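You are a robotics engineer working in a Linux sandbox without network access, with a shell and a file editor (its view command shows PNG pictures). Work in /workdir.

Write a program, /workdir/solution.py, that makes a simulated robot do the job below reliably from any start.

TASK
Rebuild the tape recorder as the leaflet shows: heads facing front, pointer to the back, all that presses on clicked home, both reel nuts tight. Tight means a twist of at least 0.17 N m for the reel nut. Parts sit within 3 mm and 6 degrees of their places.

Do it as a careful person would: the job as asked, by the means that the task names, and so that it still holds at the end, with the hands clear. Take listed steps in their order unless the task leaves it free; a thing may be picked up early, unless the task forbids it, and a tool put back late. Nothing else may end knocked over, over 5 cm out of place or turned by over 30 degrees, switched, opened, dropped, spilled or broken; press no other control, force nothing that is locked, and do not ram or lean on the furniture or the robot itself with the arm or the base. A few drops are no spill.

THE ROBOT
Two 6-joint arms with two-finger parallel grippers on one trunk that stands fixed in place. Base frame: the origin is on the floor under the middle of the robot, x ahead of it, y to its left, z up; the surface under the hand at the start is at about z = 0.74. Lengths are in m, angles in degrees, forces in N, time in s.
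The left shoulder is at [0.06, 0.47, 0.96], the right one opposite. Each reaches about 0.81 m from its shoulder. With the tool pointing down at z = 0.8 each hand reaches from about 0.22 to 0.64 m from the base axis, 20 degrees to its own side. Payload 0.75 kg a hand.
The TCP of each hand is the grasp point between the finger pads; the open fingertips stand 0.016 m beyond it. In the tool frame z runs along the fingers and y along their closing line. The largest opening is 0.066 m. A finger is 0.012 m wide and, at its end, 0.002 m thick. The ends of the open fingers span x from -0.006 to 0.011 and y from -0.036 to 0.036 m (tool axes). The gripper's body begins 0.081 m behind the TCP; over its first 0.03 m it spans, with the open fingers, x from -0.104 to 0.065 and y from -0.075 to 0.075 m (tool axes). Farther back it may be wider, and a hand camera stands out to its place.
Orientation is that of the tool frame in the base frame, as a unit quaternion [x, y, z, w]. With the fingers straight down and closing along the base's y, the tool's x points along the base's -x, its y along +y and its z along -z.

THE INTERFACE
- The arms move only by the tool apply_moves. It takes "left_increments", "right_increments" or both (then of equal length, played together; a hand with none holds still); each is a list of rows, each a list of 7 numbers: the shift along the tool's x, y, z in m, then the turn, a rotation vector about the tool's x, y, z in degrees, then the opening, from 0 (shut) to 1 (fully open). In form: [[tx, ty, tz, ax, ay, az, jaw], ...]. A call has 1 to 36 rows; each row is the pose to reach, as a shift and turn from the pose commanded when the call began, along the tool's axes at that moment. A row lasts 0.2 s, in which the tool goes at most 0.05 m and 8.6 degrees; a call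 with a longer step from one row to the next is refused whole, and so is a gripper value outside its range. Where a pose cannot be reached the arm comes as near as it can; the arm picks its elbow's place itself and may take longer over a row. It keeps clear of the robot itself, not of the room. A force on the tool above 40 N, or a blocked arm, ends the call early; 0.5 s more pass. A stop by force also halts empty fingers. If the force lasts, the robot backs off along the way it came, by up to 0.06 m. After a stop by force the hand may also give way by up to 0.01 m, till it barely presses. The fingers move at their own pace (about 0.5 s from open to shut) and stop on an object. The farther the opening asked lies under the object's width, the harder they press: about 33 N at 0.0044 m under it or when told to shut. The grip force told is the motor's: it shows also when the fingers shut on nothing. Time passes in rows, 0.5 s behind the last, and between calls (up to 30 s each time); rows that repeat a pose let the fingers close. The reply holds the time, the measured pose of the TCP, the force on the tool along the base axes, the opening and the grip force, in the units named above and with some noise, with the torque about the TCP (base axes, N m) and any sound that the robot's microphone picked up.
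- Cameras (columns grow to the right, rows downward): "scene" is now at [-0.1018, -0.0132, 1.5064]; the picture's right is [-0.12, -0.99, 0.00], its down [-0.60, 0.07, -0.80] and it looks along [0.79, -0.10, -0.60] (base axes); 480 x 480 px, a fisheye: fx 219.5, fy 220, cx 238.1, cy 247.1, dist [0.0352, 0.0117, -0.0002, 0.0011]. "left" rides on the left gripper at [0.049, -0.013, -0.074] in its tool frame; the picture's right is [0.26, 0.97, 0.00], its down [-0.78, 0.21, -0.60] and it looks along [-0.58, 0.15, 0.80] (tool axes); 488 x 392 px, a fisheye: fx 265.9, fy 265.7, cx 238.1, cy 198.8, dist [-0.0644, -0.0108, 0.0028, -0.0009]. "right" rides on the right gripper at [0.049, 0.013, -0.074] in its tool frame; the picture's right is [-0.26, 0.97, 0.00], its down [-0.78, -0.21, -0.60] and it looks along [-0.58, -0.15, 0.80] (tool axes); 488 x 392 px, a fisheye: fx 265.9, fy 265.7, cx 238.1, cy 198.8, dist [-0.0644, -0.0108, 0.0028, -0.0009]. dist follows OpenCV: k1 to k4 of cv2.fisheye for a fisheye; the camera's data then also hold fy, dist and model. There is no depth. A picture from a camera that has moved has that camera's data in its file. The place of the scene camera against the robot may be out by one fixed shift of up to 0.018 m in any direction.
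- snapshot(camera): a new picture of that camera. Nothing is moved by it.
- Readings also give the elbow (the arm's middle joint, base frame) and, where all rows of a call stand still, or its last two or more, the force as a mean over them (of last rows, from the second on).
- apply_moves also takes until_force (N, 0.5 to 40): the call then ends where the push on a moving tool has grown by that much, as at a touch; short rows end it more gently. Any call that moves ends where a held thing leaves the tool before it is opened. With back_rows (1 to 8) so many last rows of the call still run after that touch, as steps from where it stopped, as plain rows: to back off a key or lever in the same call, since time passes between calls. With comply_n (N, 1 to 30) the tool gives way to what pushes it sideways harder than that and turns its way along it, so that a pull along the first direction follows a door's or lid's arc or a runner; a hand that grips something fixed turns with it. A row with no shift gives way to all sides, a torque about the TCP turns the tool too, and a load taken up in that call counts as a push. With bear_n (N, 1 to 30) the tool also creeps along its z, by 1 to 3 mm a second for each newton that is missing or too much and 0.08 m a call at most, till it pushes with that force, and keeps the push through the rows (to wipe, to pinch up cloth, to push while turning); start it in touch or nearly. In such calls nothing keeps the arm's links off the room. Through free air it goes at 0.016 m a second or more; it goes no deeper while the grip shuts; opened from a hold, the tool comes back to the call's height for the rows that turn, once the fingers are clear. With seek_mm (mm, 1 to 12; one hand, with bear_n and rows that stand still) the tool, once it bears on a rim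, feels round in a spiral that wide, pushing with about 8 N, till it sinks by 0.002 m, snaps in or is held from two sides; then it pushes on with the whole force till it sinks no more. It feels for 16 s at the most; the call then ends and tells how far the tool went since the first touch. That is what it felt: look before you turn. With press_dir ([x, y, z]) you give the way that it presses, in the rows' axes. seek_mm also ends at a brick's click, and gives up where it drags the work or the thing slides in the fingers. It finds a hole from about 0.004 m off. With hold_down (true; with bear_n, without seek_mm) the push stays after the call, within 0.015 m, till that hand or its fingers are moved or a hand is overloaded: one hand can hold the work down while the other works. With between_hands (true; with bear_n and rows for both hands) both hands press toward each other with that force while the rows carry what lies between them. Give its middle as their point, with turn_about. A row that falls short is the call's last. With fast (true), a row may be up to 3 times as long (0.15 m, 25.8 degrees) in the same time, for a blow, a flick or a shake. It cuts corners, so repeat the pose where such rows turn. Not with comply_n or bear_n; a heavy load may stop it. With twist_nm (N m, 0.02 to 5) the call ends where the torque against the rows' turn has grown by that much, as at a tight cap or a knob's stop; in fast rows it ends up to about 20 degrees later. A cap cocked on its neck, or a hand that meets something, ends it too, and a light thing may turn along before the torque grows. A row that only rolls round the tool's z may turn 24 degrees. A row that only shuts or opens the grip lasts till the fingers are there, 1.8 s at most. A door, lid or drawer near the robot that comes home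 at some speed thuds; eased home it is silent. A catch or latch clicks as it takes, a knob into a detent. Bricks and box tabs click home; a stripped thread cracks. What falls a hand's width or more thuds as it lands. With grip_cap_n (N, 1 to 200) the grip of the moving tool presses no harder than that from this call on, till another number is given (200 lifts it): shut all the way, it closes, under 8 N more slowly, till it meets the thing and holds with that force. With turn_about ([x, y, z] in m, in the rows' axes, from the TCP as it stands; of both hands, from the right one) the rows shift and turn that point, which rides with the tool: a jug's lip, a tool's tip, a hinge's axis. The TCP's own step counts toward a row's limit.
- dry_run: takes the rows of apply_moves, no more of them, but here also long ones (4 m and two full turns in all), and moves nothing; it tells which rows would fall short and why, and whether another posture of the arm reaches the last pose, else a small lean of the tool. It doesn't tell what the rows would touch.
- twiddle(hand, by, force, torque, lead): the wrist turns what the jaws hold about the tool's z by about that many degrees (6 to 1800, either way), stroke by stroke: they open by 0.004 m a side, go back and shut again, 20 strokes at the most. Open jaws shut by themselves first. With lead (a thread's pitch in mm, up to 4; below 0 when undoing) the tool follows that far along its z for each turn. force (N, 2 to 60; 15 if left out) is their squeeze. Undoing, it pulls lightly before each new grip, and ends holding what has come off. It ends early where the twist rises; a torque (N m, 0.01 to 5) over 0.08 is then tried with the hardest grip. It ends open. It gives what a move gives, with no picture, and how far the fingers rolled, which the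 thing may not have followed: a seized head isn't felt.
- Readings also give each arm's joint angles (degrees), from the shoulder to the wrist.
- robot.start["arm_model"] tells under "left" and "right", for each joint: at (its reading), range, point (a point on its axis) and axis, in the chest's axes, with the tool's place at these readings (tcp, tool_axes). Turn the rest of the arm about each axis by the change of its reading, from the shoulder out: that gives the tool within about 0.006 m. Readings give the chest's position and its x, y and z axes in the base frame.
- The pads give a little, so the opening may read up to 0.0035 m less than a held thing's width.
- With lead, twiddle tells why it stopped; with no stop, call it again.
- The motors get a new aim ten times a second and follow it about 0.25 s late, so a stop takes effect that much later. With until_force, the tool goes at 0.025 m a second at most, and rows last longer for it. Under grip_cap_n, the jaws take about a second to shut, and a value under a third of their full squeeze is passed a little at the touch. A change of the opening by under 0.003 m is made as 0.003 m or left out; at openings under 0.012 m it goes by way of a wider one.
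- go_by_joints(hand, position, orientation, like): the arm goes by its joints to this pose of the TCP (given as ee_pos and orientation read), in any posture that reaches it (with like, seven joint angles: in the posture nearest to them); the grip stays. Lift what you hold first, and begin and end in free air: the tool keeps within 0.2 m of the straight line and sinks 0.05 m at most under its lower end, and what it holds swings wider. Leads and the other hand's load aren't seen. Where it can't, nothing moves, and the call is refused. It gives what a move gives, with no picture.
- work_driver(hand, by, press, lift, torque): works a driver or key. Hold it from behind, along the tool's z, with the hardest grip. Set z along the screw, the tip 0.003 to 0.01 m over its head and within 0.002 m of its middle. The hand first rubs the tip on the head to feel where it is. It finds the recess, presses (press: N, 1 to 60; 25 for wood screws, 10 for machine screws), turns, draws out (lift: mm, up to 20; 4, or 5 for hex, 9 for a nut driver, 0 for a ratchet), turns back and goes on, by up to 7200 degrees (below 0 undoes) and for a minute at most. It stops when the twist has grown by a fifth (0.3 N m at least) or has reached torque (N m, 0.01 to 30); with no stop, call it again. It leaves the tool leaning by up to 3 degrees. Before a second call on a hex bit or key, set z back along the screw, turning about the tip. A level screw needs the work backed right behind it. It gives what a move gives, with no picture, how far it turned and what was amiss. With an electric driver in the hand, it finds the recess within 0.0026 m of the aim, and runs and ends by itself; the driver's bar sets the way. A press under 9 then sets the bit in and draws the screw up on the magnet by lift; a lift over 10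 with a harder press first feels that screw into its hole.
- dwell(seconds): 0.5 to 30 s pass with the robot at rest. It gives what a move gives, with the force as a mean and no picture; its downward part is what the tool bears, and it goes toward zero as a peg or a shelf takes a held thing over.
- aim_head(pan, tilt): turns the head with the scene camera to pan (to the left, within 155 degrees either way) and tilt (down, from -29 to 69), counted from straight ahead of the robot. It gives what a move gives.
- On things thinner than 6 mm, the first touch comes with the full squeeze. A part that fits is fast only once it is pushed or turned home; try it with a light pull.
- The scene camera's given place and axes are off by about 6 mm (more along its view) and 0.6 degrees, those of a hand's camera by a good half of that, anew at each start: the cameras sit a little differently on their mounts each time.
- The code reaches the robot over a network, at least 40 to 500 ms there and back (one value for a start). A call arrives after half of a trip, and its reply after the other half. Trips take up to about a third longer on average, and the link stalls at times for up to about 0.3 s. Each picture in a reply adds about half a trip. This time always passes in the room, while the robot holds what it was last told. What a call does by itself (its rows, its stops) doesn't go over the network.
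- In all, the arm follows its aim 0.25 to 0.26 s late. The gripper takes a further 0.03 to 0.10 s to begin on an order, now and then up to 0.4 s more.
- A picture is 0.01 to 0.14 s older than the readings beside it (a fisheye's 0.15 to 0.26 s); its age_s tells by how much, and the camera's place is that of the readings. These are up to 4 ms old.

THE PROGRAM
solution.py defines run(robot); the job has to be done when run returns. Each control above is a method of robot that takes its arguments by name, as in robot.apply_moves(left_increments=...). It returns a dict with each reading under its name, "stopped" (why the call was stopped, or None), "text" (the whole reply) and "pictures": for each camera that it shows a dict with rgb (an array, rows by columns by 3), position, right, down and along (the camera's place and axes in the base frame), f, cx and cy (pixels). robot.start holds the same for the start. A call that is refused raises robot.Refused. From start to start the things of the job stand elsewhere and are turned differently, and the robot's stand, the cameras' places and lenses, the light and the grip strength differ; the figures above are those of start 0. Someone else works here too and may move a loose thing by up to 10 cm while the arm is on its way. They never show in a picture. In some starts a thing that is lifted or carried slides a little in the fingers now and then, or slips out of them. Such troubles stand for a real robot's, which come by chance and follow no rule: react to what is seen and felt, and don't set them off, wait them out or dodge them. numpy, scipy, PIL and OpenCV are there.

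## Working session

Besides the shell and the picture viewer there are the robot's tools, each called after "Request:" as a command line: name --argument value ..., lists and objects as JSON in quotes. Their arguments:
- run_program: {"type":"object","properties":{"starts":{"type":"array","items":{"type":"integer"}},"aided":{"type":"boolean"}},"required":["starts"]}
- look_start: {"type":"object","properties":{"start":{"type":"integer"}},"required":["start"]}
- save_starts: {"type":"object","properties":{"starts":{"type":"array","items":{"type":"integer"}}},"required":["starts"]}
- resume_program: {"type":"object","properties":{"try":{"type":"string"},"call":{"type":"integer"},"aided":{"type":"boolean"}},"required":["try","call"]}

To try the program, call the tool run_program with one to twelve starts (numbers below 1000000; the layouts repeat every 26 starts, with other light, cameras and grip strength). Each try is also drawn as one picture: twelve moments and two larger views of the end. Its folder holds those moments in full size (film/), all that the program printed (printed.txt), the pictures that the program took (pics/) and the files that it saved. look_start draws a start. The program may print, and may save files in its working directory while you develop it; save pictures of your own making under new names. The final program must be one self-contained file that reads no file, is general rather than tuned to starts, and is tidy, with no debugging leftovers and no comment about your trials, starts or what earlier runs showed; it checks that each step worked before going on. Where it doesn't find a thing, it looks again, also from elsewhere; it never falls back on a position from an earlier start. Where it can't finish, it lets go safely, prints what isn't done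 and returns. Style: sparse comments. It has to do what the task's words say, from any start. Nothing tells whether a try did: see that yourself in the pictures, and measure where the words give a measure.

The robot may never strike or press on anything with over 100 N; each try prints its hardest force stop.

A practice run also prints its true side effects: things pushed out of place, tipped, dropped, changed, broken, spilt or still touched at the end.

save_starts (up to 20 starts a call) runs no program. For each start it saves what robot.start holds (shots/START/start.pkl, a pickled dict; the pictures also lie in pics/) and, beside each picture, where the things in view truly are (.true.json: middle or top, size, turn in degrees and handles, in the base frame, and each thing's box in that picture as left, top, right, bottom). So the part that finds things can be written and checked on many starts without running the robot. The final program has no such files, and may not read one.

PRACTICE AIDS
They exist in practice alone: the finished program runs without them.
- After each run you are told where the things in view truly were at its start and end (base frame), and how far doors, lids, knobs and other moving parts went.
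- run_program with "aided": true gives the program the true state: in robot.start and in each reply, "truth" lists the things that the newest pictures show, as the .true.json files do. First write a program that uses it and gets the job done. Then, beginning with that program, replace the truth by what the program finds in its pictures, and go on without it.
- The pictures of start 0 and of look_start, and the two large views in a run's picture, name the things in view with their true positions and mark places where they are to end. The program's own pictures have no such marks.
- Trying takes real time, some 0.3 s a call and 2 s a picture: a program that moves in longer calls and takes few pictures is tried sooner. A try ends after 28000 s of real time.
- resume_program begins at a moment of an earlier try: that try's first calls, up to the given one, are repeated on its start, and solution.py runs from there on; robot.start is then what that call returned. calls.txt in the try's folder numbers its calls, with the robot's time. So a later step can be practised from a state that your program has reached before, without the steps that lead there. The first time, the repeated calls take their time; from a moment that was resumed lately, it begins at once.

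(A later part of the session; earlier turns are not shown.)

```bash
cd /workdir; cat src/grips.py src/dev.py src/devtools.py exp/base2.py exp/e6.py
```

```text
# ---------------------------------------------------------------- choosing grips

# Where the fingers can take each kind: heading (degrees), middle and width (mm).
HOLDS = {
    **dict.fromkeys(HEADS, [(a, (-1.2, 0, 10.5), 15.4) for a in (0, 180)] + [(a, (-3, 0, 10.5), 18.2) for a in (90, 270)]),
    'cover': [(a, (0, 0, 7.5), 37.4) for a in (90, 270)], 'pinch roller': [(0, (0, 0, 7), 26)],
    'guide roller': [(0, (0, 0, 7), 19.5)], 'cap': [(0, (0, 0, 6), 14.7)], 'knob': [(0, (0, 0, 9.5), 22)],
    'platform': [(0, (0, 0, 6.5), 52.2)], 'nut': [(0, (0, 0, 9), 24.4)],
    'red reel': [(a, (0, 0, 6), 56) for a in range(0, 360, 60)], 'silver reel': [(a, (0, 0, 6), 43.8) for a in range(0, 360, 60)]}
ROUND = [kind for kind in HOLDS if len(HOLDS[kind]) == 1]
PICK_GAP, DROP_GAP = 0.011, 0.007
REGRIP_COST = 2.0


def spins(n, first=0.0):
    return np.array([pose(R=about_z(first + 2 * np.pi * i / n)) for i in range(n)])


def grips_of(kind, cramped):
    """Tool poses in the part's frame, the widths that they hold and their cost; off-centre ones too if cramped."""
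    holds = [(about_z(a * DEG), middle, width, 0) for a, middle, width in HOLDS[kind]]
    if RADII[kind] < 0.025:
        low, high = POINTS[kind][:, 2].min() / MM, POINTS[kind][:, 2].max() / MM
        holds.append((turn(X * np.pi / 2), (0, 0, (low + high) / 2), high - low, 1.0))
    offsets = [(0, 0, 0)] + cramped * [(x, 0, z) for x, z in ((0, 3), (3.5, 0), (-3.5, 0), (3.5, 3), (-3.5, 3))]
    leans = [facing(0, a * DEG) for a in range(-180, 180, 5)]
    table = [(pose(np.array(middle) * MM - R @ L @ (PAD + np.array(d) * MM), R @ L), width * MM, cost + 0.25 * np.linalg.norm(d))
             for R, middle, width, cost in holds for d in offsets for L in leans]
    return [np.array(column) for column in zip(*table)]


def handling(arm, frames, grips, widths, relief, slack):
    """The cost of holding a part at each of these poses by each grip."""
    upward = frames[:, None, 2:3, :3] @ grips[:, :3, :3]
    i, j = np.nonzero((upward[..., 0, 2] < -0.15) & (np.abs(upward[..., 0, 1]) < 0.65))
    tools = frames[i] @ grips[j]
    cost = posture_cost(arm, tools) + (np.arccos(-tools[:, 2, 2].clip(-1, 1)) / (45 * DEG)) ** 2 + 8 * tools[:, 2, 1] ** 2
    for width in np.unique(widths):
        live = np.isfinite(cost) & (widths[j] == width)
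        cost[live] += room_cost(relief, tools[live], min(width + slack, JAW))
    table = np.full(upward.shape[:2], np.inf)
    table[i, j] = cost
    return table


def free_spots(kind, relief, between):
    """Level places where a part can be put down; `between` is the y that both arms reach equally."""
    grid = np.stack(np.meshgrid(np.arange(-0.17, 0.125, 0.01), np.arange(-0.36, 0.365, 0.01), [0]), -1).reshape(-1, 3)
    around = grid[:, None] + np.vstack([ring(0, 0, r, 0, 24) for r in np.linspace(0, min(RADII[kind], 0.027) + 0.012, 8)])
    heights = relief.height(around, 1)
    grid[:, 2] = heights.max(1)
    grid = grid[np.ptp(heights, axis=1) < 0.0002]
    wishes = [(-0.155, between + d, 0) for d in (0, 0.07, -0.07)]
    wishes += [(x, s * y, 0) for x, y in ((-0.13, 0.22), (-0.02, 0.21), (-0.12, 0.32)) for s in (1, -1)]
    if kind in HEADS:
        wishes += [(x, y, DECK * MM) for x, y in ((-0.09, 0.06), (-0.09, -0.045), (0.005, 0.118), (0.005, -0.118))]
    spots = []
    for wish in wishes:
        level = grid[np.abs(grid[:, 2] - wish[2]) < 0.0002]
        if len(level):
            spots.append(level[np.linalg.norm(level - wish, axis=1).argmin()])
    return np.unique(spots, axis=0)


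def layovers(kind, spots, relief):
    """Poses in which a part can be left, as groups of equivalent frames."""
    if kind in HEADS:
        ways = [[S[:3, :3] @ turn(X * a * DEG)] for a in (90, -90, 180) for S in spins(24)]
    elif kind not in ROUND:
        ways = [[S[:3, :3]] for S in spins(24)]
    else:
        ways = [spins(24)[:, :3, :3]]
        if RADII[kind] < 0.02:
            ways += [S[:3, :3] @ about_y(np.pi / 2) @ spins(4)[:, :3, :3] for S in spins(12)]
    groups = [[resting(kind, R, p[2] / MM, p, Z) for R in way] for p in spots for way in ways]
    if RADII[kind] > 0.03:
        sole = POINTS[kind] * [1.08, 1.08, 0]
        sole = (sole[::3, None] + (sole[None, ::5] - sole[::3, None]) * np.linspace(0, 1, 9)[:, None, None, None]).reshape(-1, 3)
        groups = [g for g in groups if np.ptp(relief.height(apply(g[0], sole), 1)) < 0.0002]
    return np.array([T for g in groups for T in g]).reshape(-1, 4, 4), np.cumsum([0] + [len(g) for g in groups])[:-1]


def plan_move(arms, part, seats, relief, between, whim, cramped=False):
    """The next pick and place toward one of the seats: arm, grasp, release, width, and whether it ends seated."""
    kind, T = part.kind, part.T
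    grips, widths, extra = grips_of(kind, cramped)
    turns = spins(24, np.arctan2(T[2, 1], T[2, 0])) if kind in ROUND else spins(1)
    here = T @ turns
    ends = turns if kind == 'knob' else spins(1 if kind in HEADS else 2 if kind == 'cover' else 24)
    there = np.concatenate([seat @ ends for seat in seats])
    start = np.array([handling(arm, here, grips, widths, relief, DROP_GAP if cramped else PICK_GAP) for arm in arms]) + extra
    start += whim((2, 1, len(grips)))
    used = (extra < 0.1) | np.isfinite(start).any((0, 1))
    grips, widths, extra, start = grips[used], widths[used], extra[used], start[..., used]
    goal = np.array([handling(arm, there, grips, widths, relief, DROP_GAP) for arm in arms]) + 2 * extra
    goal += whim((2, 1, len(grips))) + 1.5 * (1 + grips[:, 2, 2])
    direct = start + (goal if kind == 'knob' else goal.min(1, keepdims=True))
    a, k, g = np.unravel_index(direct.argmin(), direct.shape)
    cost = np.inf if kind == 'knob' and part.tilt > 50 * DEG else direct.min()
    move = arms[a], here[k] @ grips[g], there[k if kind == 'knob' else goal[a, :, g].argmin()] @ grips[g], widths[g], True
    if cost > REGRIP_COST + goal.min() + start.min():
        frames, first = layovers(kind, free_spots(kind, relief, between), relief)
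        if len(first):
            each = np.array([handling(arm, frames, grips, widths, relief, PICK_GAP) for arm in arms])
            rest = np.minimum.reduceat(each, first, axis=1) + whim((1, len(first), 1))
            onward = goal.min(1)
            for _ in range(3):
                value = REGRIP_COST + (rest + onward[:, None] + extra).min((0, 2))
                onward = np.minimum(onward, (rest + value[:, None]).min(1))
            total = start.min(1)[:, None] + rest + value[:, None]
            if total.min() < cost:
                cost = total.min()
                a, n, g = np.unravel_index(total.argmin(), total.shape)
                frame = frames[first[n] + each[a, first[n]:np.r_[first, len(frames)][n + 1], g].argmin()]
                move = arms[a], here[start[a, :, g].argmin()] @ grips[g], frame @ grips[g], widths[g], False
    if np.isfinite(cost):
        print('   plan %s cost %.1f %s %s w %.0f' % (kind, cost, move[0].name, 'SEAT' if move[4] else 'rest', move[3] / MM), describe(move[1]), '->', describe(move[2]), 'cramped' * cramped)  #D
        return (*move, DROP_GAP if cramped else PICK_GAP)
    if cramped:
        raise Trouble('no hand can take the %s to its place' % kind)
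    return plan_move(arms, part, seats, relief, between, whim, True)


# ---- development logging wrapper ----
import pickle as _pickle, time as _time, traceback as _tb, sys as _sys


class _Logged:
    def __init__(self, robot):
        self._r = robot
        self.start = robot.start
        self.Refused = robot.Refused
        self._f = open('log.pkl', 'wb')
        self.n = 0
        self.truth = robot.start.get('truth')
        self.note('start', {}, robot.start)

    def note(self, name, kw, res):
        _pickle.dump((self.n, name, kw, res), self._f)
        self._f.flush()

    def keep(self, state):
        class P(_pickle.Pickler):
            def persistent_id(s, o): return 'robot' if o is self else None
        import io
        b = io.BytesIO(); P(b).dump({k: [vars(a) for a in v] if k == 'arms' else v for k, v in state.items()})
        open('keep_%d.pkl' % self.n, 'wb').write(b.getvalue())

    def back(self, path):
        class U(_pickle.Unpickler):
            def persistent_load(s, i): return self
        state = U(open(path, 'rb')).load()
        arms = []
        for d in state['arms']:
            a = Arm.__new__(Arm); vars(a).update(d); arms.append(a)
        state['arms'] = arms
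        return state

    def __getattr__(self, name):
        def call(**kw):
            try:
                res = getattr(self._r, name)(**kw)
            except self.Refused as e:
                self.note('refused ' + name, kw, str(e))
                raise
            self.n += 1
            if isinstance(res, dict) and res.get('truth'): self.truth = res['truth']
            self.note(name, kw, res)
            return res
        return call


_run = run


def run(robot):
    global DEV
    DEV = _Logged(robot)
    out, _sys.stdout = _sys.stdout, open('out.txt', 'w', buffering=1)
    t0, c0 = _time.time(), _time.process_time()
    try:
        _run(DEV)
    except Exception:
        _tb.print_exc(file=_sys.stdout)
        print(_tb.format_exc()[-600:], file=out)
    _sys.stdout = out
    print('real %.0f cpu %.0f calls %d' % (_time.time() - t0, _time.process_time() - c0, DEV.n))

np.set_printoptions(precision=1, suppress=True, linewidth=220)
U6 = np.repeat([MM, DEG], 3)

def describe(T):
    z = T[:3, 2]
    return '%s hd %d lean %+d' % ((apply(T, PAD) / MM).round().astype(int), np.arctan2(-T[0, 1], T[1, 1]) / DEG, np.arccos(np.clip(-z[2], -1, 1)) / DEG * (1 if T[2, 0] < 0 else -1))

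np.set_printoptions(precision=2, suppress=True, linewidth=200)
U6 = np.repeat([MM, DEG], 3)
I4 = np.eye(4)
LEAFLET = [box(195, 400, -220, 220, TABLE, 320, WHITE, trust=0)]

def mode():
    import os
    return int(os.getcwd().split('start')[-1]) // 26

def say(arm, label=''):
    r = arm.reply
    tail = r['text'].split('head pan, tilt')[1].split('\n', 1)[1:]
    print(DEV.n, 't%.0f' % r['t'], label, 'tool', arm.tool[:3, 3] / MM, 'F', arm.force, 'open %.1f sq %.0f' % (arm.opening / MM, arm.squeeze), '|', ' '.join(tail).replace('\n', ' / '))

def note_view(arm, v, label, s, **kw):
    DEV.note('view', {'label': label}, dict(T=v.T, tool=arm.tool, mount=arm.mount, q=arm.q, opening=arm.opening, support=s, base=arm.base, stand=arm.stand(arm.errors), **kw))

def true_origin(things):
    r = [t for t in things if 'red tape' in t['name']] or [t for t in things if 'silver' in t['name']]
    o = np.array(r[0]['centre']) - [.0655, .318 if 'red' in r[0]['name'] else -.318, 0]
    return np.array([0.4765 if o[0] < .5 else 0.5265, round(o[1] / .025) * .025, 0.7513])

class Cell:
    def __init__(self, robot):
        B = find_bench(View(robot.start['pictures']['scene']))
        self.B = B
        self.arms = [Arm(robot, h, B) for h in ('left', 'right')]
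        for a in self.arms:
            v = View(robot.start['pictures'][a.name]); a.find_mount(v); a.placed(v); print(a.name, locate(a, v))
            a.parked = False
        self.relief = Relief([(BENCH, I4), (LEAFLET, I4), ([box(-230, 200, -500, 480, 0, 25, WHITE)], I4)])

    def travel(self, a, T, step=0.04):
        for b in self.arms:
            if b is not a and not b.parked:
                self.move(b, b.base @ pose([0.33, b.side * 0.45, 0.98], facing(0)), 0.04); b.parked = True
        a.parked = False
        self.move(a, T, step)

    def move(self, a, T, step):
        outline = np.vstack([both_sides(TIP_POINTS, JAW), both_sides(SHANK_POINTS, JAW), BODY_POINTS])
        a.follow(route(a, T, self.relief, outline, step), jaw=1.0)

    def look_at(self, p, distance, arms, seen=()):
        best = (np.inf,)
        R = np.array([facing(h * DEG, l * DEG) for h in range(-180, 180, 15) for l in (-35, -25, -12, 0, 12, 25, 35)])
        for a in arms:
            ray = R @ unit(PAD + [0.008, 0, 0] - a.mount[:3, 3])
            tools = np.tile(I4, (len(R), 1, 1)); tools[:, :3, :3] = R
            tools[:, :3, 3] = p - ray * distance - R @ a.mount[:3, 3]
            cost = posture_cost(a, tools) + room_cost(self.relief, tools - pose(Z * 0.01) + I4, JAW)
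            cost += ((np.arccos(-ray[:, 2]) - 22 * DEG) / (20 * DEG)) ** 2 + 0.3 * np.abs(a.joints(tools) - a.q).max(1) + 0.5 * a.parked
            cost -= 0.5 * (unit(ray * [1, 1, 0]) @ unit(-p * [1, 0.6, 0]))
            for d in seen: cost += 3 * np.exp(-np.sum((ray - d) ** 2, 1) / 0.2)
            cost += 10 * (cast(p + Z * 0.01, -ray, [(BENCH, I4)])[3] >= 0)
            i = np.argmin(np.nan_to_num(cost, nan=np.inf))
            if cost[i] < best[0]: best = (cost[i], a, tools[i], ray[i])
        if len(best) == 1: print('no view', p); return None
        _, a, T, ray = best
        self.travel(a, T)
        m = gap(T, a.tool) / U6
        v = a.picture(); T0 = v.T.copy(); s = locate(a, v)
        print(DEV.n, a.name, p / MM, 'cost %.1f' % best[0], 'ray', ray, 'miss', m[:3], 'sup %.2f' % s, 'corr', gap(T0, v.T) / U6)
        return a, v, ray, s

def run(robot):
    c = Cell(robot)
    L, R = c.arms
    things = {}
    def gather():
        for t in DEV.truth or []:
            things[(t['name'], tuple(np.round(t['centre'], 2)))] = t
    gather()
    for a in c.arms:
        for x, y in ((-170, 0), (-180, 150), (-180, 290), (-170, 420), (-40, 400), (110, 380), (130, 230), (-20, 230)):
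            r = c.look_at(np.array([x, y * a.side, 0]) * MM, 0.24, c.arms if y == 0 else [a])
            if r: note_view(r[0], r[1], 'survey', r[3]); gather()
    O = true_origin(things.values())
    odd = [t for t in things.values() if t['tilt'] > 5 or 'knob' in t['name']]
    rest = [t for t in things.values() if t['tilt'] <= 5 and any(k in t['name'] for k in ('cap', 'nut', 'roller'))]
    rest.sort(key=lambda t: t['centre'][2])
    todo = odd + rest[:3] + [t for t in rest[3:] if 'nut' in t['name']][:1]
    todo.sort(key=lambda t: t['centre'][1])
    for t in todo:
        p = np.array(t['centre']) - O; seen = []
        for k in range(3 if t in odd else 2):
            r = c.look_at(p, 0.165, c.arms, seen)
            if r: note_view(r[0], r[1], t['name'], r[3], thing=t); seen.append(r[2])
    print('B', c.B[:3, 3])
```

```bash
cd /workdir; cat exp/e5.py lib.py util.py fake.py t_plan.py
```

```text
def over(a, name, H, seat, top, **k):
    hop(a, aim_for(H, seat, top + 10, **k), 0.16)
    H = held(a, name, H, 'over ' + name)
    settle(a, aim_for(H, seat, top + 3, **k), 0.8, 4)
    return H

def back(a, H, seat, top, **k):
    a.follow([a.q], free=False); say(a, 'relax %s' % rel(a, H, seat))
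    T = a.tool; a.go(shifted(T, Z * (top + 5 - rel(a, H, seat)[2]) * MM), step=0.006); say(a, 'back %s' % rel(a, H, seat))

def leave(a, name, tname, seat):
    a.follow([a.q], free=False); grip(a, min(1, (a.opening + 0.007) / JAW)); say(a, 'open')
    a.go(shifted(a.tool, Z * 0.04), step=0.008); say(a, 'away'); look(a, 'after ' + name); show(tname, np.array(seat) * MM)

def thumb(a, p, heading, forces):
    Rm = axes(heading); T = pose(np.array(p) * MM - Rm @ [0.004, 0, 0.016], Rm); a.jaw = 0
    a.go(shifted(T, Z * 0.02)); settle(a, shifted(T, Z * .003), 0.8, 3)
    for f in forces:
        a.follow([a.joints(T)], push=-Z * f, free=False, rest=3); say(a, 'thumb %d %s' % (f, gap(T, a.tool)[:3] / MM))
    a.follow([a.q], free=False); a.jaw = .5; a.go(shifted(a.tool, Z * 0.04))

def run(robot):
    global ARMS
    ARMS = L, R = setup(robot)
    a, m = L, mode()
    hop(R, pose([-0.2, -0.45, 0.3], axes(0)))
    for p, h, l in [((-0.08, 0.05, 0.18), -30, 0), ((-0.1, 0.2, 0.2), -60, -10)]:
        T = pose(p, axes(h * DEG, l * DEG)); hop(L, T); print(' miss', gap(T, a.tool) / U6); look(L, 'cal')
    if m == 0:
        H = pick(a, 'guide roller', [-0.151, 0.001, 0], 0, 0.004, 0.019)
        seat, top, k = np.array([*POSTS[0], DECK + 12.2]), 21.7, dict(heading=-20 * DEG)
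        H = over(a, 'guide roller', H, seat, top, **k)
        for off in ((0, 0), (0, 0), (0.7, 0), (0, 0.7), (-0.7, 0), (0, -.7), (1.4, 0), (0, 1.4)):
            a.go(aim_for(H, seat, top + 2, off=off, **k)); p0 = rel(a, H, seat)
            a.go(aim_for(H, seat, top - 5, off=off, **k), step=0.003, free=False); say(a, 'peck %s %s' % (p0, rel(a, H, seat)))
            a.go(aim_for(H, seat, top + 4, off=off, **k), step=0.004)
        for off in ((1.5, 0), (0, 2), (-3, 0)):
            settle(a, aim_for(H, seat, top + 1.5, off=off, **k), 1, 2); print(rel(a, H, seat)); seek(a, H, seat, 10, 4)
            if off[0] > -3: back(a, H, seat, top)
        held(a, 'guide roller', H, 'in'); leave(a, 'guide roller', 'guide', seat)
        H = pick(a, 'cap', [-0.166, -0.111, 0], 0, 0.003, 0.015)
        seat, top = np.array([*POSTS[0], DECK + 26.5]), 7.4
        H = over(a, 'cap', H, seat, top, **k); seek(a, H, seat, 10, 3); push(a, H, seat, 15); push(a, H, seat, 20)
        held(a, 'cap', H, 'in'); leave(a, 'cap', 'cap', seat)
        thumb(a, seat + [0, 0, 10], -20 * DEG, (10, 18, 26, 32)); look(a); show('cap', seat * MM)
    if m == 1:
        for name, tn, y, i, hd in (('red head', 'red rec', 0.2525, 1, 0), ('blue head', 'blue', 0.3285, 2, -90)):
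            H = pick(a, name, [-0.0516, y, 0.0096], hd * DEG, 0.007, 0.016 if hd == 0 else .02, rel=True, off=(-.0012 if hd == 0 else -.003, 0, 0), clear=.01)
            seat, top = np.array([HEAD_X, HEAD_Y[i], DECK + BLOCK]), 9
            H = over(a, name, H, seat, top); seek(a, H, seat, 10, 3); held(a, name, H, 'in'); show(tn, seat * MM)
            push(a, H, seat, 14); push(a, H, seat, 19)
            held(a, name, H, 'in'); leave(a, name, tn, seat)
            thumb(a, seat + [-1, 0, 17.6], hd * DEG, (10, 18, 26, 32)); look(a); show(tn, seat * MM)
    if m == 2:
        H = pick(a, 'cover', [-0.186, 0.160, 0], 0, 0.004, 0.038, yaw=-11 * DEG) if False else pick(a, 'cover', [-0.186, 0.160, 0], -90 * DEG, 0.005, 0.038, yaw=-11 * DEG, rel=True)
        seat, top = np.array([*COVER_AT, DECK + 18.7]), 8.2
        H = over(a, 'cover', H, seat, top); seek(a, H, seat, 10, 3); held(a, 'cover', H, 'in'); show('cover', seat * MM)
        push(a, H, seat, 14); push(a, H, seat, 19); held(a, 'cover', H, 'in'); leave(a, 'cover', 'cover', seat)
        thumb(a, seat + [0, 0, 15], 0, (10, 18, 26, 32)); look(a); show('cover', seat * MM)
        H = pick(a, 'guide roller', [-0.151, 0.001, 0], 0, 0.004, 0.019)
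    if m == 3:
        H = pick(a, 'platform', [0.1257, 0.2026, 0], 20 * DEG, 0.004, 0.052, lean=12 * DEG)
        seat, top, k = np.array([*SPINDLES[0], DECK + 0.8]), 34.4, dict(heading=-30 * DEG)
        H = over(a, 'platform', H, seat, top, **k); seek(a, H, seat, 10, 3); seek(a, H, seat, 10, 3); held(a, 'platform', H, 'in'); show('platform', seat * MM)
        push(a, H, seat, 14); push(a, H, seat, 19); leave(a, 'platform', 'platform', seat)
        H = pick(a, 'red reel', [0.0655, 0.318, 0.009], 180 * DEG, 0.002, 0.056, yaw=(100 - 120 + 30 + 90 + 60) * DEG - 60 * DEG, rel=True) if False else None
        H = pick(a, 'red reel', [0.0655, 0.318, 0.009], -120 * DEG, 0.002, 0.056, yaw=100 * DEG, rel=True)
        seat, top = np.array([*SPINDLES[0], DECK + 13]), 22.2
        H = over(a, 'red reel', H, seat, top, **k); seek(a, H, seat, 10, 3); held(a, 'red reel', H, 'in'); show('red tape', seat * MM)
        leave(a, 'red reel', 'red tape', seat)
import re
for _f in ['geom','solids','models','arm','locate','plan','detect','grips','devtools']: exec(open(f'/workdir/src/{_f}.py').read())
from util import *
np.set_printoptions(precision=2,suppress=True,linewidth=200)
def draw(view, edge_sets, sc=2, roi=None):
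    im=cv2.resize(np.clip(view.image,0,255).astype(np.uint8),None,fx=sc,fy=sc,interpolation=cv2.INTER_CUBIC)
    for e in edge_sets:
        ok=(e.strength*np.exp(-.5*e.offset**2)).max(1,initial=0)
        for p,o in zip(e.uv,ok):
            q=(p+.5)*sc-.5
            cv2.circle(im,(int(q[0]*16),int(q[1]*16)),12,(0,255,0) if o>.4 else (255,0,255),-1,cv2.LINE_AA,4)
    if roi is not None:
        x,y,r=roi; im=cv2.getRectSubPix(im,(int(2*r*sc),int(2*r*sc)),(float(x*sc),float(y*sc)))
    return im[::-1,::-1]
def render(view, placed):
    h,w=view.image.shape[:2]
    uv=np.stack(np.meshgrid(np.arange(w),np.arange(h)),-1).reshape(-1,2)
    _,sh,p,_=cast(view.T[:3,3],view.rays(uv),placed)
    return (PAINTS[p,:3]*np.exp(-.7*sh[:,None])).reshape(h,w,3).clip(0,255).astype(np.uint8)
def views(run):
    out={};last=None
    for n,name,kw,res in load(run):
        if isinstance(res,dict) and 't' in res: last=res
        if isinstance(res,dict):
            for c,p in res.get('pictures',{}).items():
                v=View(p);v.name=c;v.read=last;v.T0=v.T.copy();v.truth=res.get('truth');v.n=n
                if c!='scene': v.tool=pose(last[c+'_ee_pos'],Rotation.from_quat(last[c+'_orientation']).as_matrix());v.open=last[c+'_opening']
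                out[n if n else c]=v
    return out
def noted(run):
    """views with the notes the program made"""
    out=[];v=None;last=None
    for n,name,kw,res in load(run):
        if isinstance(res,dict) and 't' in res: last=res
        if name=='snapshot':
            c=kw['camera'];v=View(res['pictures'][c]);v.name=c;v.n=n;v.truth=res.get('truth');v.read=last;v.T0=v.T.copy()
        if name=='view':
            v.label=kw['label'];v.info=res;v.T=res['T'].copy()
            if 'mount' in res: v.riders=[(s,inv(res['mount'])@T) for s,T in fingers(res['opening'])]
            out.append(v)
    return out
def u8(v): return np.clip(v.image,0,255).astype(np.uint8)
def crop(v,p,r,size=240,im=None,gamma=1):
    uv=v.project(np.asarray(p,float)); rp=r/np.linalg.norm(p-v.T[:3,3])*v.f[0]
    s=size/(2*rp); M=np.array([[-s,0,size/2+s*uv[0]],[0,-s,size/2+s*uv[1]]])
    out=cv2.warpAffine(u8(v) if im is None else im,M,(size,size),flags=cv2.INTER_CUBIC)
    return (255*(out/255.)**gamma).astype(np.uint8),M
LAY=pickle.load(open('/workdir/layouts.pkl','rb'))
def origin(s):
    o=LAY[s%26][0]; return np.array([0.4765 if o[0] < .5 else 0.5265, round(o[1] / .025) * .025, 0.7513])
S9=[0,1,2,3,6,8,11,12,13,14,17,19]
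import pickle, glob, numpy as np, cv2
def rundir(n): return glob.glob('/workdir/runs/%03d_*' % n)[0] if isinstance(n,int) else '/workdir/runs/%03d_start%d' % n
def load(n):
    out=[]
    with open(rundir(n)+'/log.pkl','rb') as f:
        while True:
            try: out.append(pickle.load(f))
            except EOFError: break
    return out
def mont(ims, cols, out, sc=1, labels=None):
    L=[]
    for i,a in enumerate(ims):
        if sc!=1: a=cv2.resize(a,None,fx=sc,fy=sc,interpolation=cv2.INTER_CUBIC if sc>1 else cv2.INTER_AREA)
        a=np.ascontiguousarray(a).copy()
        if labels is not None: cv2.putText(a,str(labels[i]),(3,14),0,0.5,(255,255,0),1)
        L.append(a)
    H=max(a.shape[0] for a in L);W=max(a.shape[1] for a in L)
    rows=(len(L)+cols-1)//cols
    M=np.zeros((rows*H,cols*W,3),np.uint8)
    for i,a in enumerate(L): M[i//cols*H:i//cols*H+a.shape[0],i%cols*W:i%cols*W+a.shape[1]]=a
    cv2.imwrite(out,M[...,::-1])
"""A kinematic stand-in for the robot, to shake out plain bugs offline."""
import pickle, sys, os, numpy as np, time
from scipy.spatial.transform import Rotation
class Fake:
    class Refused(Exception): pass
    def __init__(self, s, G):
        self.G=G; self.start=pickle.load(open(f'/workdir/shots/{s}/start.pkl','rb'))
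        O,things=pickle.load(open('/workdir/layouts.pkl','rb'))[s]
        self.start['truth']=things; self.O=O
        self.arms={h:G['Arm'](self,h,G['pose'](O)) for h in ('left','right')}
        self.state=dict(self.start); self.t=0
    def reply(self):
        r=dict(self.state); r.update(t=self.t,stopped=None,text='head pan, tilt\n',pictures={})
        for h,a in self.arms.items():
            T=a.chain(a.q); r[h+'_ee_pos']=T[:3,3]; r[h+'_orientation']=Rotation.from_matrix(T[:3,:3]).as_quat()
            r[h+'_joint angles']=np.insert(np.degrees(a.q),2,0); r[h+'_opening']=a.opening
        return r
    def apply_moves(self,**kw):
        G=self.G
        for h,a in self.arms.items():
            rows=kw.get(h+'_increments')
            if rows is None: continue
            assert 1<=len(rows)<=36; last=np.eye(4)
            for r in rows:
                S=G['pose'](r[:3],G['turn'](np.radians(r[3:6]))); d=G['gap'](last,S); last=S
                assert np.linalg.norm(d[:3])<.05 and np.linalg.norm(d[3:])<.15 and 0<=r[6]<=1
            a.aim=a.aim@S; q=a.unchain(a.aim); assert not np.isnan(q).any(),'reach'
            a.q=q-a.sag(q); a.opening=rows[-1][6]*.066; self.t+=.2*len(rows)+.8
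        return self.reply()
    def snapshot(self,camera):
        G=self.G; a=self.arms[camera]; p=dict(self.start['pictures'][camera]); T=a.chain(a.q)@a.told_mount
        p.update(position=T[:3,3],right=T[:3,0],down=T[:3,1],along=T[:3,2]); self.t+=.5
        r=self.reply(); r['pictures']={camera:p}; return r
if __name__=='__main__':
    G={}; exec(open('/workdir/solution.py').read(),G)
    real=G['locate']; G['locate']=lambda *a,**k:.9
    os.makedirs('/tmp/fk_start0',exist_ok=True); os.chdir('/tmp/fk_start0')
    f=Fake(int(sys.argv[1]),G); G['run'](f); print('sim t',f.t); print(open('out.txt').read()[-int(sys.argv[2]):])
from t_id import *
import fake
LEAF=pickle.load(open('leaf.pkl','rb'))
import os
if not os.path.exists('found.pkl'):
    F={}
    for s in S9:
        V=[v for v in noted((9,s))[:16] if v.info['support']>.5]; S=[Sight(v,[(LEAFLET,LEAF[s])]) for v in V]
        P=find_parts(S,list(SHAPES),hints=[np.array([*p,16])*MM for p in STANDS+SLOTS]); P=sort_out(P,[k for k,ss,_,_ in STEPS for _ in ss])
        F[s]=[p.options if p.options[0][2]==p.kind else [(p.evidence,p.T,p.kind)] for p in P]
    pickle.dump(F,open('found.pkl','wb'))
F=pickle.load(open('found.pkl','rb'))
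for s in map(int,sys.argv[1:]):
    f=fake.Fake(s,globals()); arms=[Arm(f,h,pose(origin(s))) for h in ('left','right')]
    loose=[Part(o) for o in F[s]]; fitted=[]; print('start',s,origin(s)/MM)
    for kind,seats,entry,click in STEPS:
        seats=list(seats)
        while seats:
            p=next(p for p in loose if p.kind==kind)
            for i in range(5):
                R=Relief([(BENCH,np.eye(4)),(LEAFLET,LEAF[s])]+[q.placed for q in loose+fitted]); t=time.time()
                try: a,G,D,w,final,_=plan_move(arms,p,seats,R,-origin(s)[1],np.zeros)
                except Trouble as e: print('   FAIL',e,p.middle/MM,p.tilt/DEG); p.T=seats[0]; break
                if time.time()-t>6: print('   slow',time.time()-t)
                p.T=D@inv(G)@p.T
                if final: break
            loose.remove(p); fitted.append(p); seats.pop(int(np.argmin([np.linalg.norm(S[:3,3]-p.T[:3,3]) for S in seats])))
```

View /workdir/start0/pics/000_scene.png

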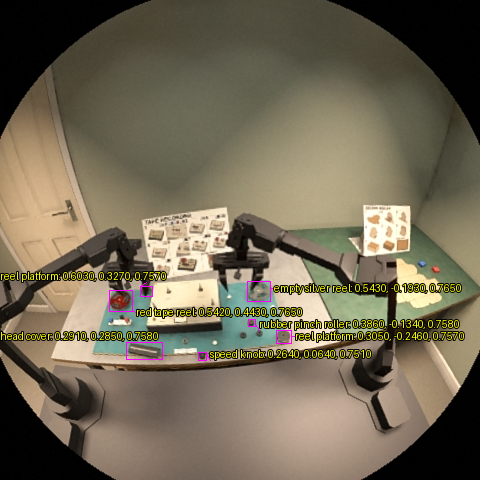

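```bash
cd /workdir; ls runs | tr '\n' ' '; echo; cat exp/base.py | head -120; cat runs/008_start0/out.txt | cut -c1-330 | tail -60
```

```text
002_start1 003_start0 004_start0 005_start0 006_start0 007_start0 007_start1 007_start2 008_start0 008_start26 008_start52 008_start78 009_start0 009_start1 009_start11 009_start12 009_start13 009_start14 009_start17 009_start19 009_start2 009_start3 009_start6 009_start8 
import numpy as np
from scipy.spatial.transform import Rotation as Rot

def tool(yaw=0, pitch=0, roll=0):
    return Rot.from_euler('ZYX', [yaw, pitch, roll], degrees=True) * Rot.from_quat([0, 1, 0, 0])

class Arm:
    def __init__(s, robot, h):
        s.r, s.h = robot, h
        s.last = robot.start
        s.p = np.array(s.last[h + '_ee_pos']); s.R = Rot.from_quat(s.last[h + '_orientation'])
        s.jaw = 1.0
    def joints(s, p, R):
        s.last = s.r.go_by_joints(hand=s.h, position=list(p), orientation=list(R.as_quat()))
        s.p, s.R = np.array(p, float), R
    def go(s, p, R=None, jaw=None, hold=1, step=0.03, **kw):
        R = s.R if R is None else R
        if jaw is not None: s.jaw = jaw
        d = s.R.inv().apply(np.array(p) - s.p); rv = (s.R.inv() * R).as_rotvec(degrees=True)
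        n = int(max(np.linalg.norm(d) / step, np.linalg.norm(rv) / 7)) + 1
        rows = [list(d * (i + 1) / n) + list(rv * (i + 1) / n) + [s.jaw] for i in range(n)]
        rows += [rows[-1]] * hold
        s.last = s.r.apply_moves(**{s.h + '_increments': rows}, **kw)
        s.p, s.R = np.array(p, float), R
        s.r.note('cmd', {}, (s.h, s.p, s.R.as_matrix()))
        if s.last['stopped']: print('STOP', s.last['stopped'])
        return s.last
    def snap(s):
        return s.r.snapshot(camera=s.h)
5 cal left sup 0.85 corr [ 0.86  0.34  0.04  0.02 -0.15  0.03] drift [ 0.15  0.24 -0.09  0.   -0.04  0.04]
8 pre guide roller left sup 0.73 corr [ 0.28  0.8  -0.3  -0.01 -0.14  0.04] drift [ 0.34  0.28 -0.12 -0.04 -0.13  0.02]
 part [-151.05    0.96   -0.01] 0.61
  settle ['8.3', '1.1', '0.7'] [ 0.5   0.44  0.26  0.36 -0.    0.08]
11 at tool [-147.37    2.07   18.31] F [ 1.2 -1.4  1.1] open 33.0 sq 0 | 
  miss [-0.32  1.11 -1.69  0.06 -0.13 -0.38]
12 shut tool [-147.58    2.17   18.01] F [ 0.58 -1.17  1.55] open 18.8 sq 33 | 
14 up tool [-146.55    1.92   88.6 ] F [ 0.1 -2.3 -3.9] open 18.8 sq 33 | 
18 over guide roller sup 0.81 corr [-0.35 -0.81  0.46 -0.05  0.06 -0.14] held [-0.66  0.5   0.16 -2.2  -1.13 -0.15] 0.71
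  settle ['8.8', '0.8'] [ 0.14 -0.52  0.56  0.09 -0.18 -0.16]
21 peck [-0.28  0.5  23.38] [ 0.46 -0.07 17.94] tool [-26.57 115.01 116.26] F [ 1.5 -1.5  3.6] open 18.8 sq 33 | 
24 peck [ 0.72  0.67 24.21] [ 0.92  0.17 16.67] tool [-26.07 115.22 114.99] F [0.9 0.3 2.8] open 18.8 sq 33 | 
27 peck [ 0.95 -0.32 22.96] [ 0.6   0.09 17.19] tool [-26.36 115.14 115.5 ] F [ 1.1 -0.9  3. ] open 18.8 sq 33 | 
30 peck [ 0.44  0.26 24.24] [ 0.81  0.45 17.65] tool [-26.25 115.51 115.98] F [ 1.7 -0.7  3.2] open 18.8 sq 33 | 
33 peck [-0.83 -0.28 23.14] [ 0.5  -0.18 16.66] tool [-26.48 114.92 114.97] F [ 2.2 -0.9  3.6] open 18.8 sq 33 | 
36 peck [ 0.79  0.02 23.48] [ 0.71 -0.14 17.12] tool [-26.3  115.   115.44] F [ 1.3 -0.2  2.7] open 18.8 sq 33 | 
39 peck [ 1.59 -0.33 23.45] [ 0.82  0.24 16.81] tool [-26.14 115.24 115.12] F [ 1.4 -0.3  3.3] open 18.8 sq 33 | 
42 peck [-0.4   0.27 23.86] [ 0.78  0.4  18.13] tool [-26.27 115.5  116.46] F [ 1.5 -2.4  2.8] open 18.8 sq 33 | 
  settle ['3.9', '0.4'] [-0.33  0.25  0.15 -0.03 -0.13 -0.17]
[ 1.22  0.25 23.34]
45 seek [ 1.04 -0.59 -0.49] 6.5s tool [-26.24 114.62  97.88] F [-1.49  1.47  8.34] open 18.8 sq 34 | stopped in row 3 (left hand): it sank and bears again, or is held from two sides; the commanded pose is now the measured one
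46 relax [ 0.99 -0.31  0.71] tool [-26.25 114.92  99.07] F [ 3.2 -2.2 -5. ] open 18.8 sq 32 | 
47 back [ 2.85 -1.07 35.53] tool [-24.56 114.32 133.93] F [ 0.3 -0.4 -4.5] open 18.8 sq 33 | 
  settle ['12.9', '2.9'] [-0.43  0.16 -0.4   0.12  0.07  0.05]
[-0.45  2.2  22.81]
50 seek [ 1.26 -0.54 -0.29] 3.7s tool [-25.82 114.59  98.04] F [-2.58  1.81  5.56] open 18.8 sq 33 | stopped in row 3 (left hand): it sank and bears again, or is held from two sides; the commanded pose is now the measured one
51 relax [ 0.99 -0.2   0.03] tool [-26.09 114.91  98.37] F [ 1.5 -1.4 -3.8] open 18.8 sq 33 | 
52 back [ 0.25  0.86 30.53] tool [-26.81 115.96 128.86] F [ 0.5  0.4 -5.1] open 18.8 sq 33 | 
  settle ['8.0', '1.0'] [ 0.28  0.67  0.66 -0.12 -0.01  0.38]
[-2.72  0.61 23.85]
54 seek [ 1.31 -0.6  -0.82] 10.1s tool [-25.62 114.67  97.5 ] F [ 0.06 -0.02  9.27] open 18.8 sq 33 | stopped in row 3 (left hand): it sank and bears again, or is held from two sides; the commanded pose is now the measured one
55 in sup 0.75 corr [ 0.07  0.38 -0.18 -0.08  0.08  0.01] held [-0.01  0.11 -0.21 -0.83 -1.52 -0.07] 0.71
57 open tool [-23.46 113.4  102.32] F [ 0.01 -0.49 -4.51] open 25.8 sq 0 | 
58 away tool [-20.79 110.56 154.48] F [-0.1 -0.5 -4.6] open 25.8 sq 0 | 
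59 after guide roller left sup 0.74 corr [-0.05 -0.29 -0.08  0.06 -0.03 -0.06] drift [-0.11 -0.33 -0.09 -0.06 -0.01 -0.11]
   truth (array([-29.5, 116. ,  86.7]), 122.0, 0)
62 pre cap left sup 0.71 corr [-0.15  0.44 -0.28  0.07 -0.09  0.05] drift [ 0.03  0.09 -0.1  -0.   -0.07 -0.05]
 part [-166.47 -111.05    0.02] 0.63
  settle ['8.6', '0.9'] [-0.16 -0.7   0.5  -0.06  0.03  0.09]
64 at tool [-162.73 -111.74   20.12] F [-0.8 -0.4  3.2] open 28.7 sq 0 | 
  miss [-0.26 -0.69  1.1  -0.09 -0.04  0.11]
65 shut tool [-162.92 -111.33   19.34] F [-0.06 -0.22  2.43] open 13.9 sq 33 | 
67 up tool [-162.64 -111.54   88.53] F [ 0.5  0.9 -4.1] open 13.9 sq 33 | 
71 over cap sup 0.79 corr [-0.18 -0.19  0.06 -0.03 -0.01  0.  ] held [ 1.91  0.01  0.48  1.05  6.1  -0.27] 0.27
  settle ['5.6', '3.1', '1.8', '0.4'] [-0.27 -0.16 -0.19 -0.04 -0.01  0.08]
75 seek [ 0.72 -0.45 -0.13] 15.0s tool [-27.2  114.52 114.78] F [ 1.12 -0.88  9.36] open 13.9 sq 33 | stopped in row 3 (left hand): it sank and bears again, or is held from two sides; the commanded pose is now the measured one
76 push 15 [ 1.02 -0.72 -0.47] tool [-26.93 114.29 114.45] F [-0.02  0.48  8.11] open 13.9 sq 33 | 
77 push 20 [ 0.9  -0.55 -1.23] tool [-27.01 114.41 113.68] F [-4.5   2.89 14.36] open 13.9 sq 33 | 
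78 in sup 0.78 corr [0.01 0.07 0.25 0.02 0.03 0.06] held [ 2.11 -0.47  0.19 -1.82 -7.49  0.03] 0.58
80 open tool [-22.63 111.92 121.08] F [ 0.8  -0.38 -3.83] open 20.7 sq 0 | 
81 away tool [-17.38 108.08 175.06] F [ 0.8 -0.7 -4.3] open 20.7 sq 0 | 
82 after cap left sup 0.75 corr [-0.23 -0.03 -0.82 -0.05 -0.03 -0.09] drift [-0.27 -0.14 -0.53 -0.05 -0.06 -0.06]
   truth (array([-29.5, 116. , 101.7]), -74.0, 0)
  settle ['17.5', '0.2'] [-0.09 -0.11 -0.17  0.2   0.1  -0.13]
85 thumb 10 [0.06 0.26 0.9 ] tool [-26.18 114.89 121.4 ] F [ 1.42 -0.53 19.44] open 0.0 sq 26 | heard: snap
86 thumb 18 [0.16 0.35 0.79] tool [-26.08 114.98 121.29] F [ 4.15 -2.9  25.9 ] open 0.0 sq 26 | 
87 thumb 26 [0.57 0.45 0.41] tool [-25.67 115.08 120.91] F [-2.29  0.72 36.27] open 0.0 sq 26 | 
88 thumb 32 [1.01 0.84 1.92] tool [-25.23 115.47 122.42] F [ 0.45 -0.32 41.02] open 0.0 sq 0 | stops so far: 1, the hardest at 41 N / stopped in row 3 (left hand): the force on the tool passed its limit at 41 N (the readings are from after the stop); the commanded pose is now the measured one
91  left sup 0.80 corr [-0.76 -0.02  0.09  0.04 -0.02  0.03] drift [-0.65 -0.1  -0.37 -0.01 -0.07 -0.02]
   truth (array([-29.5, 116. ,  99.7]), -74.0, 0)
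```

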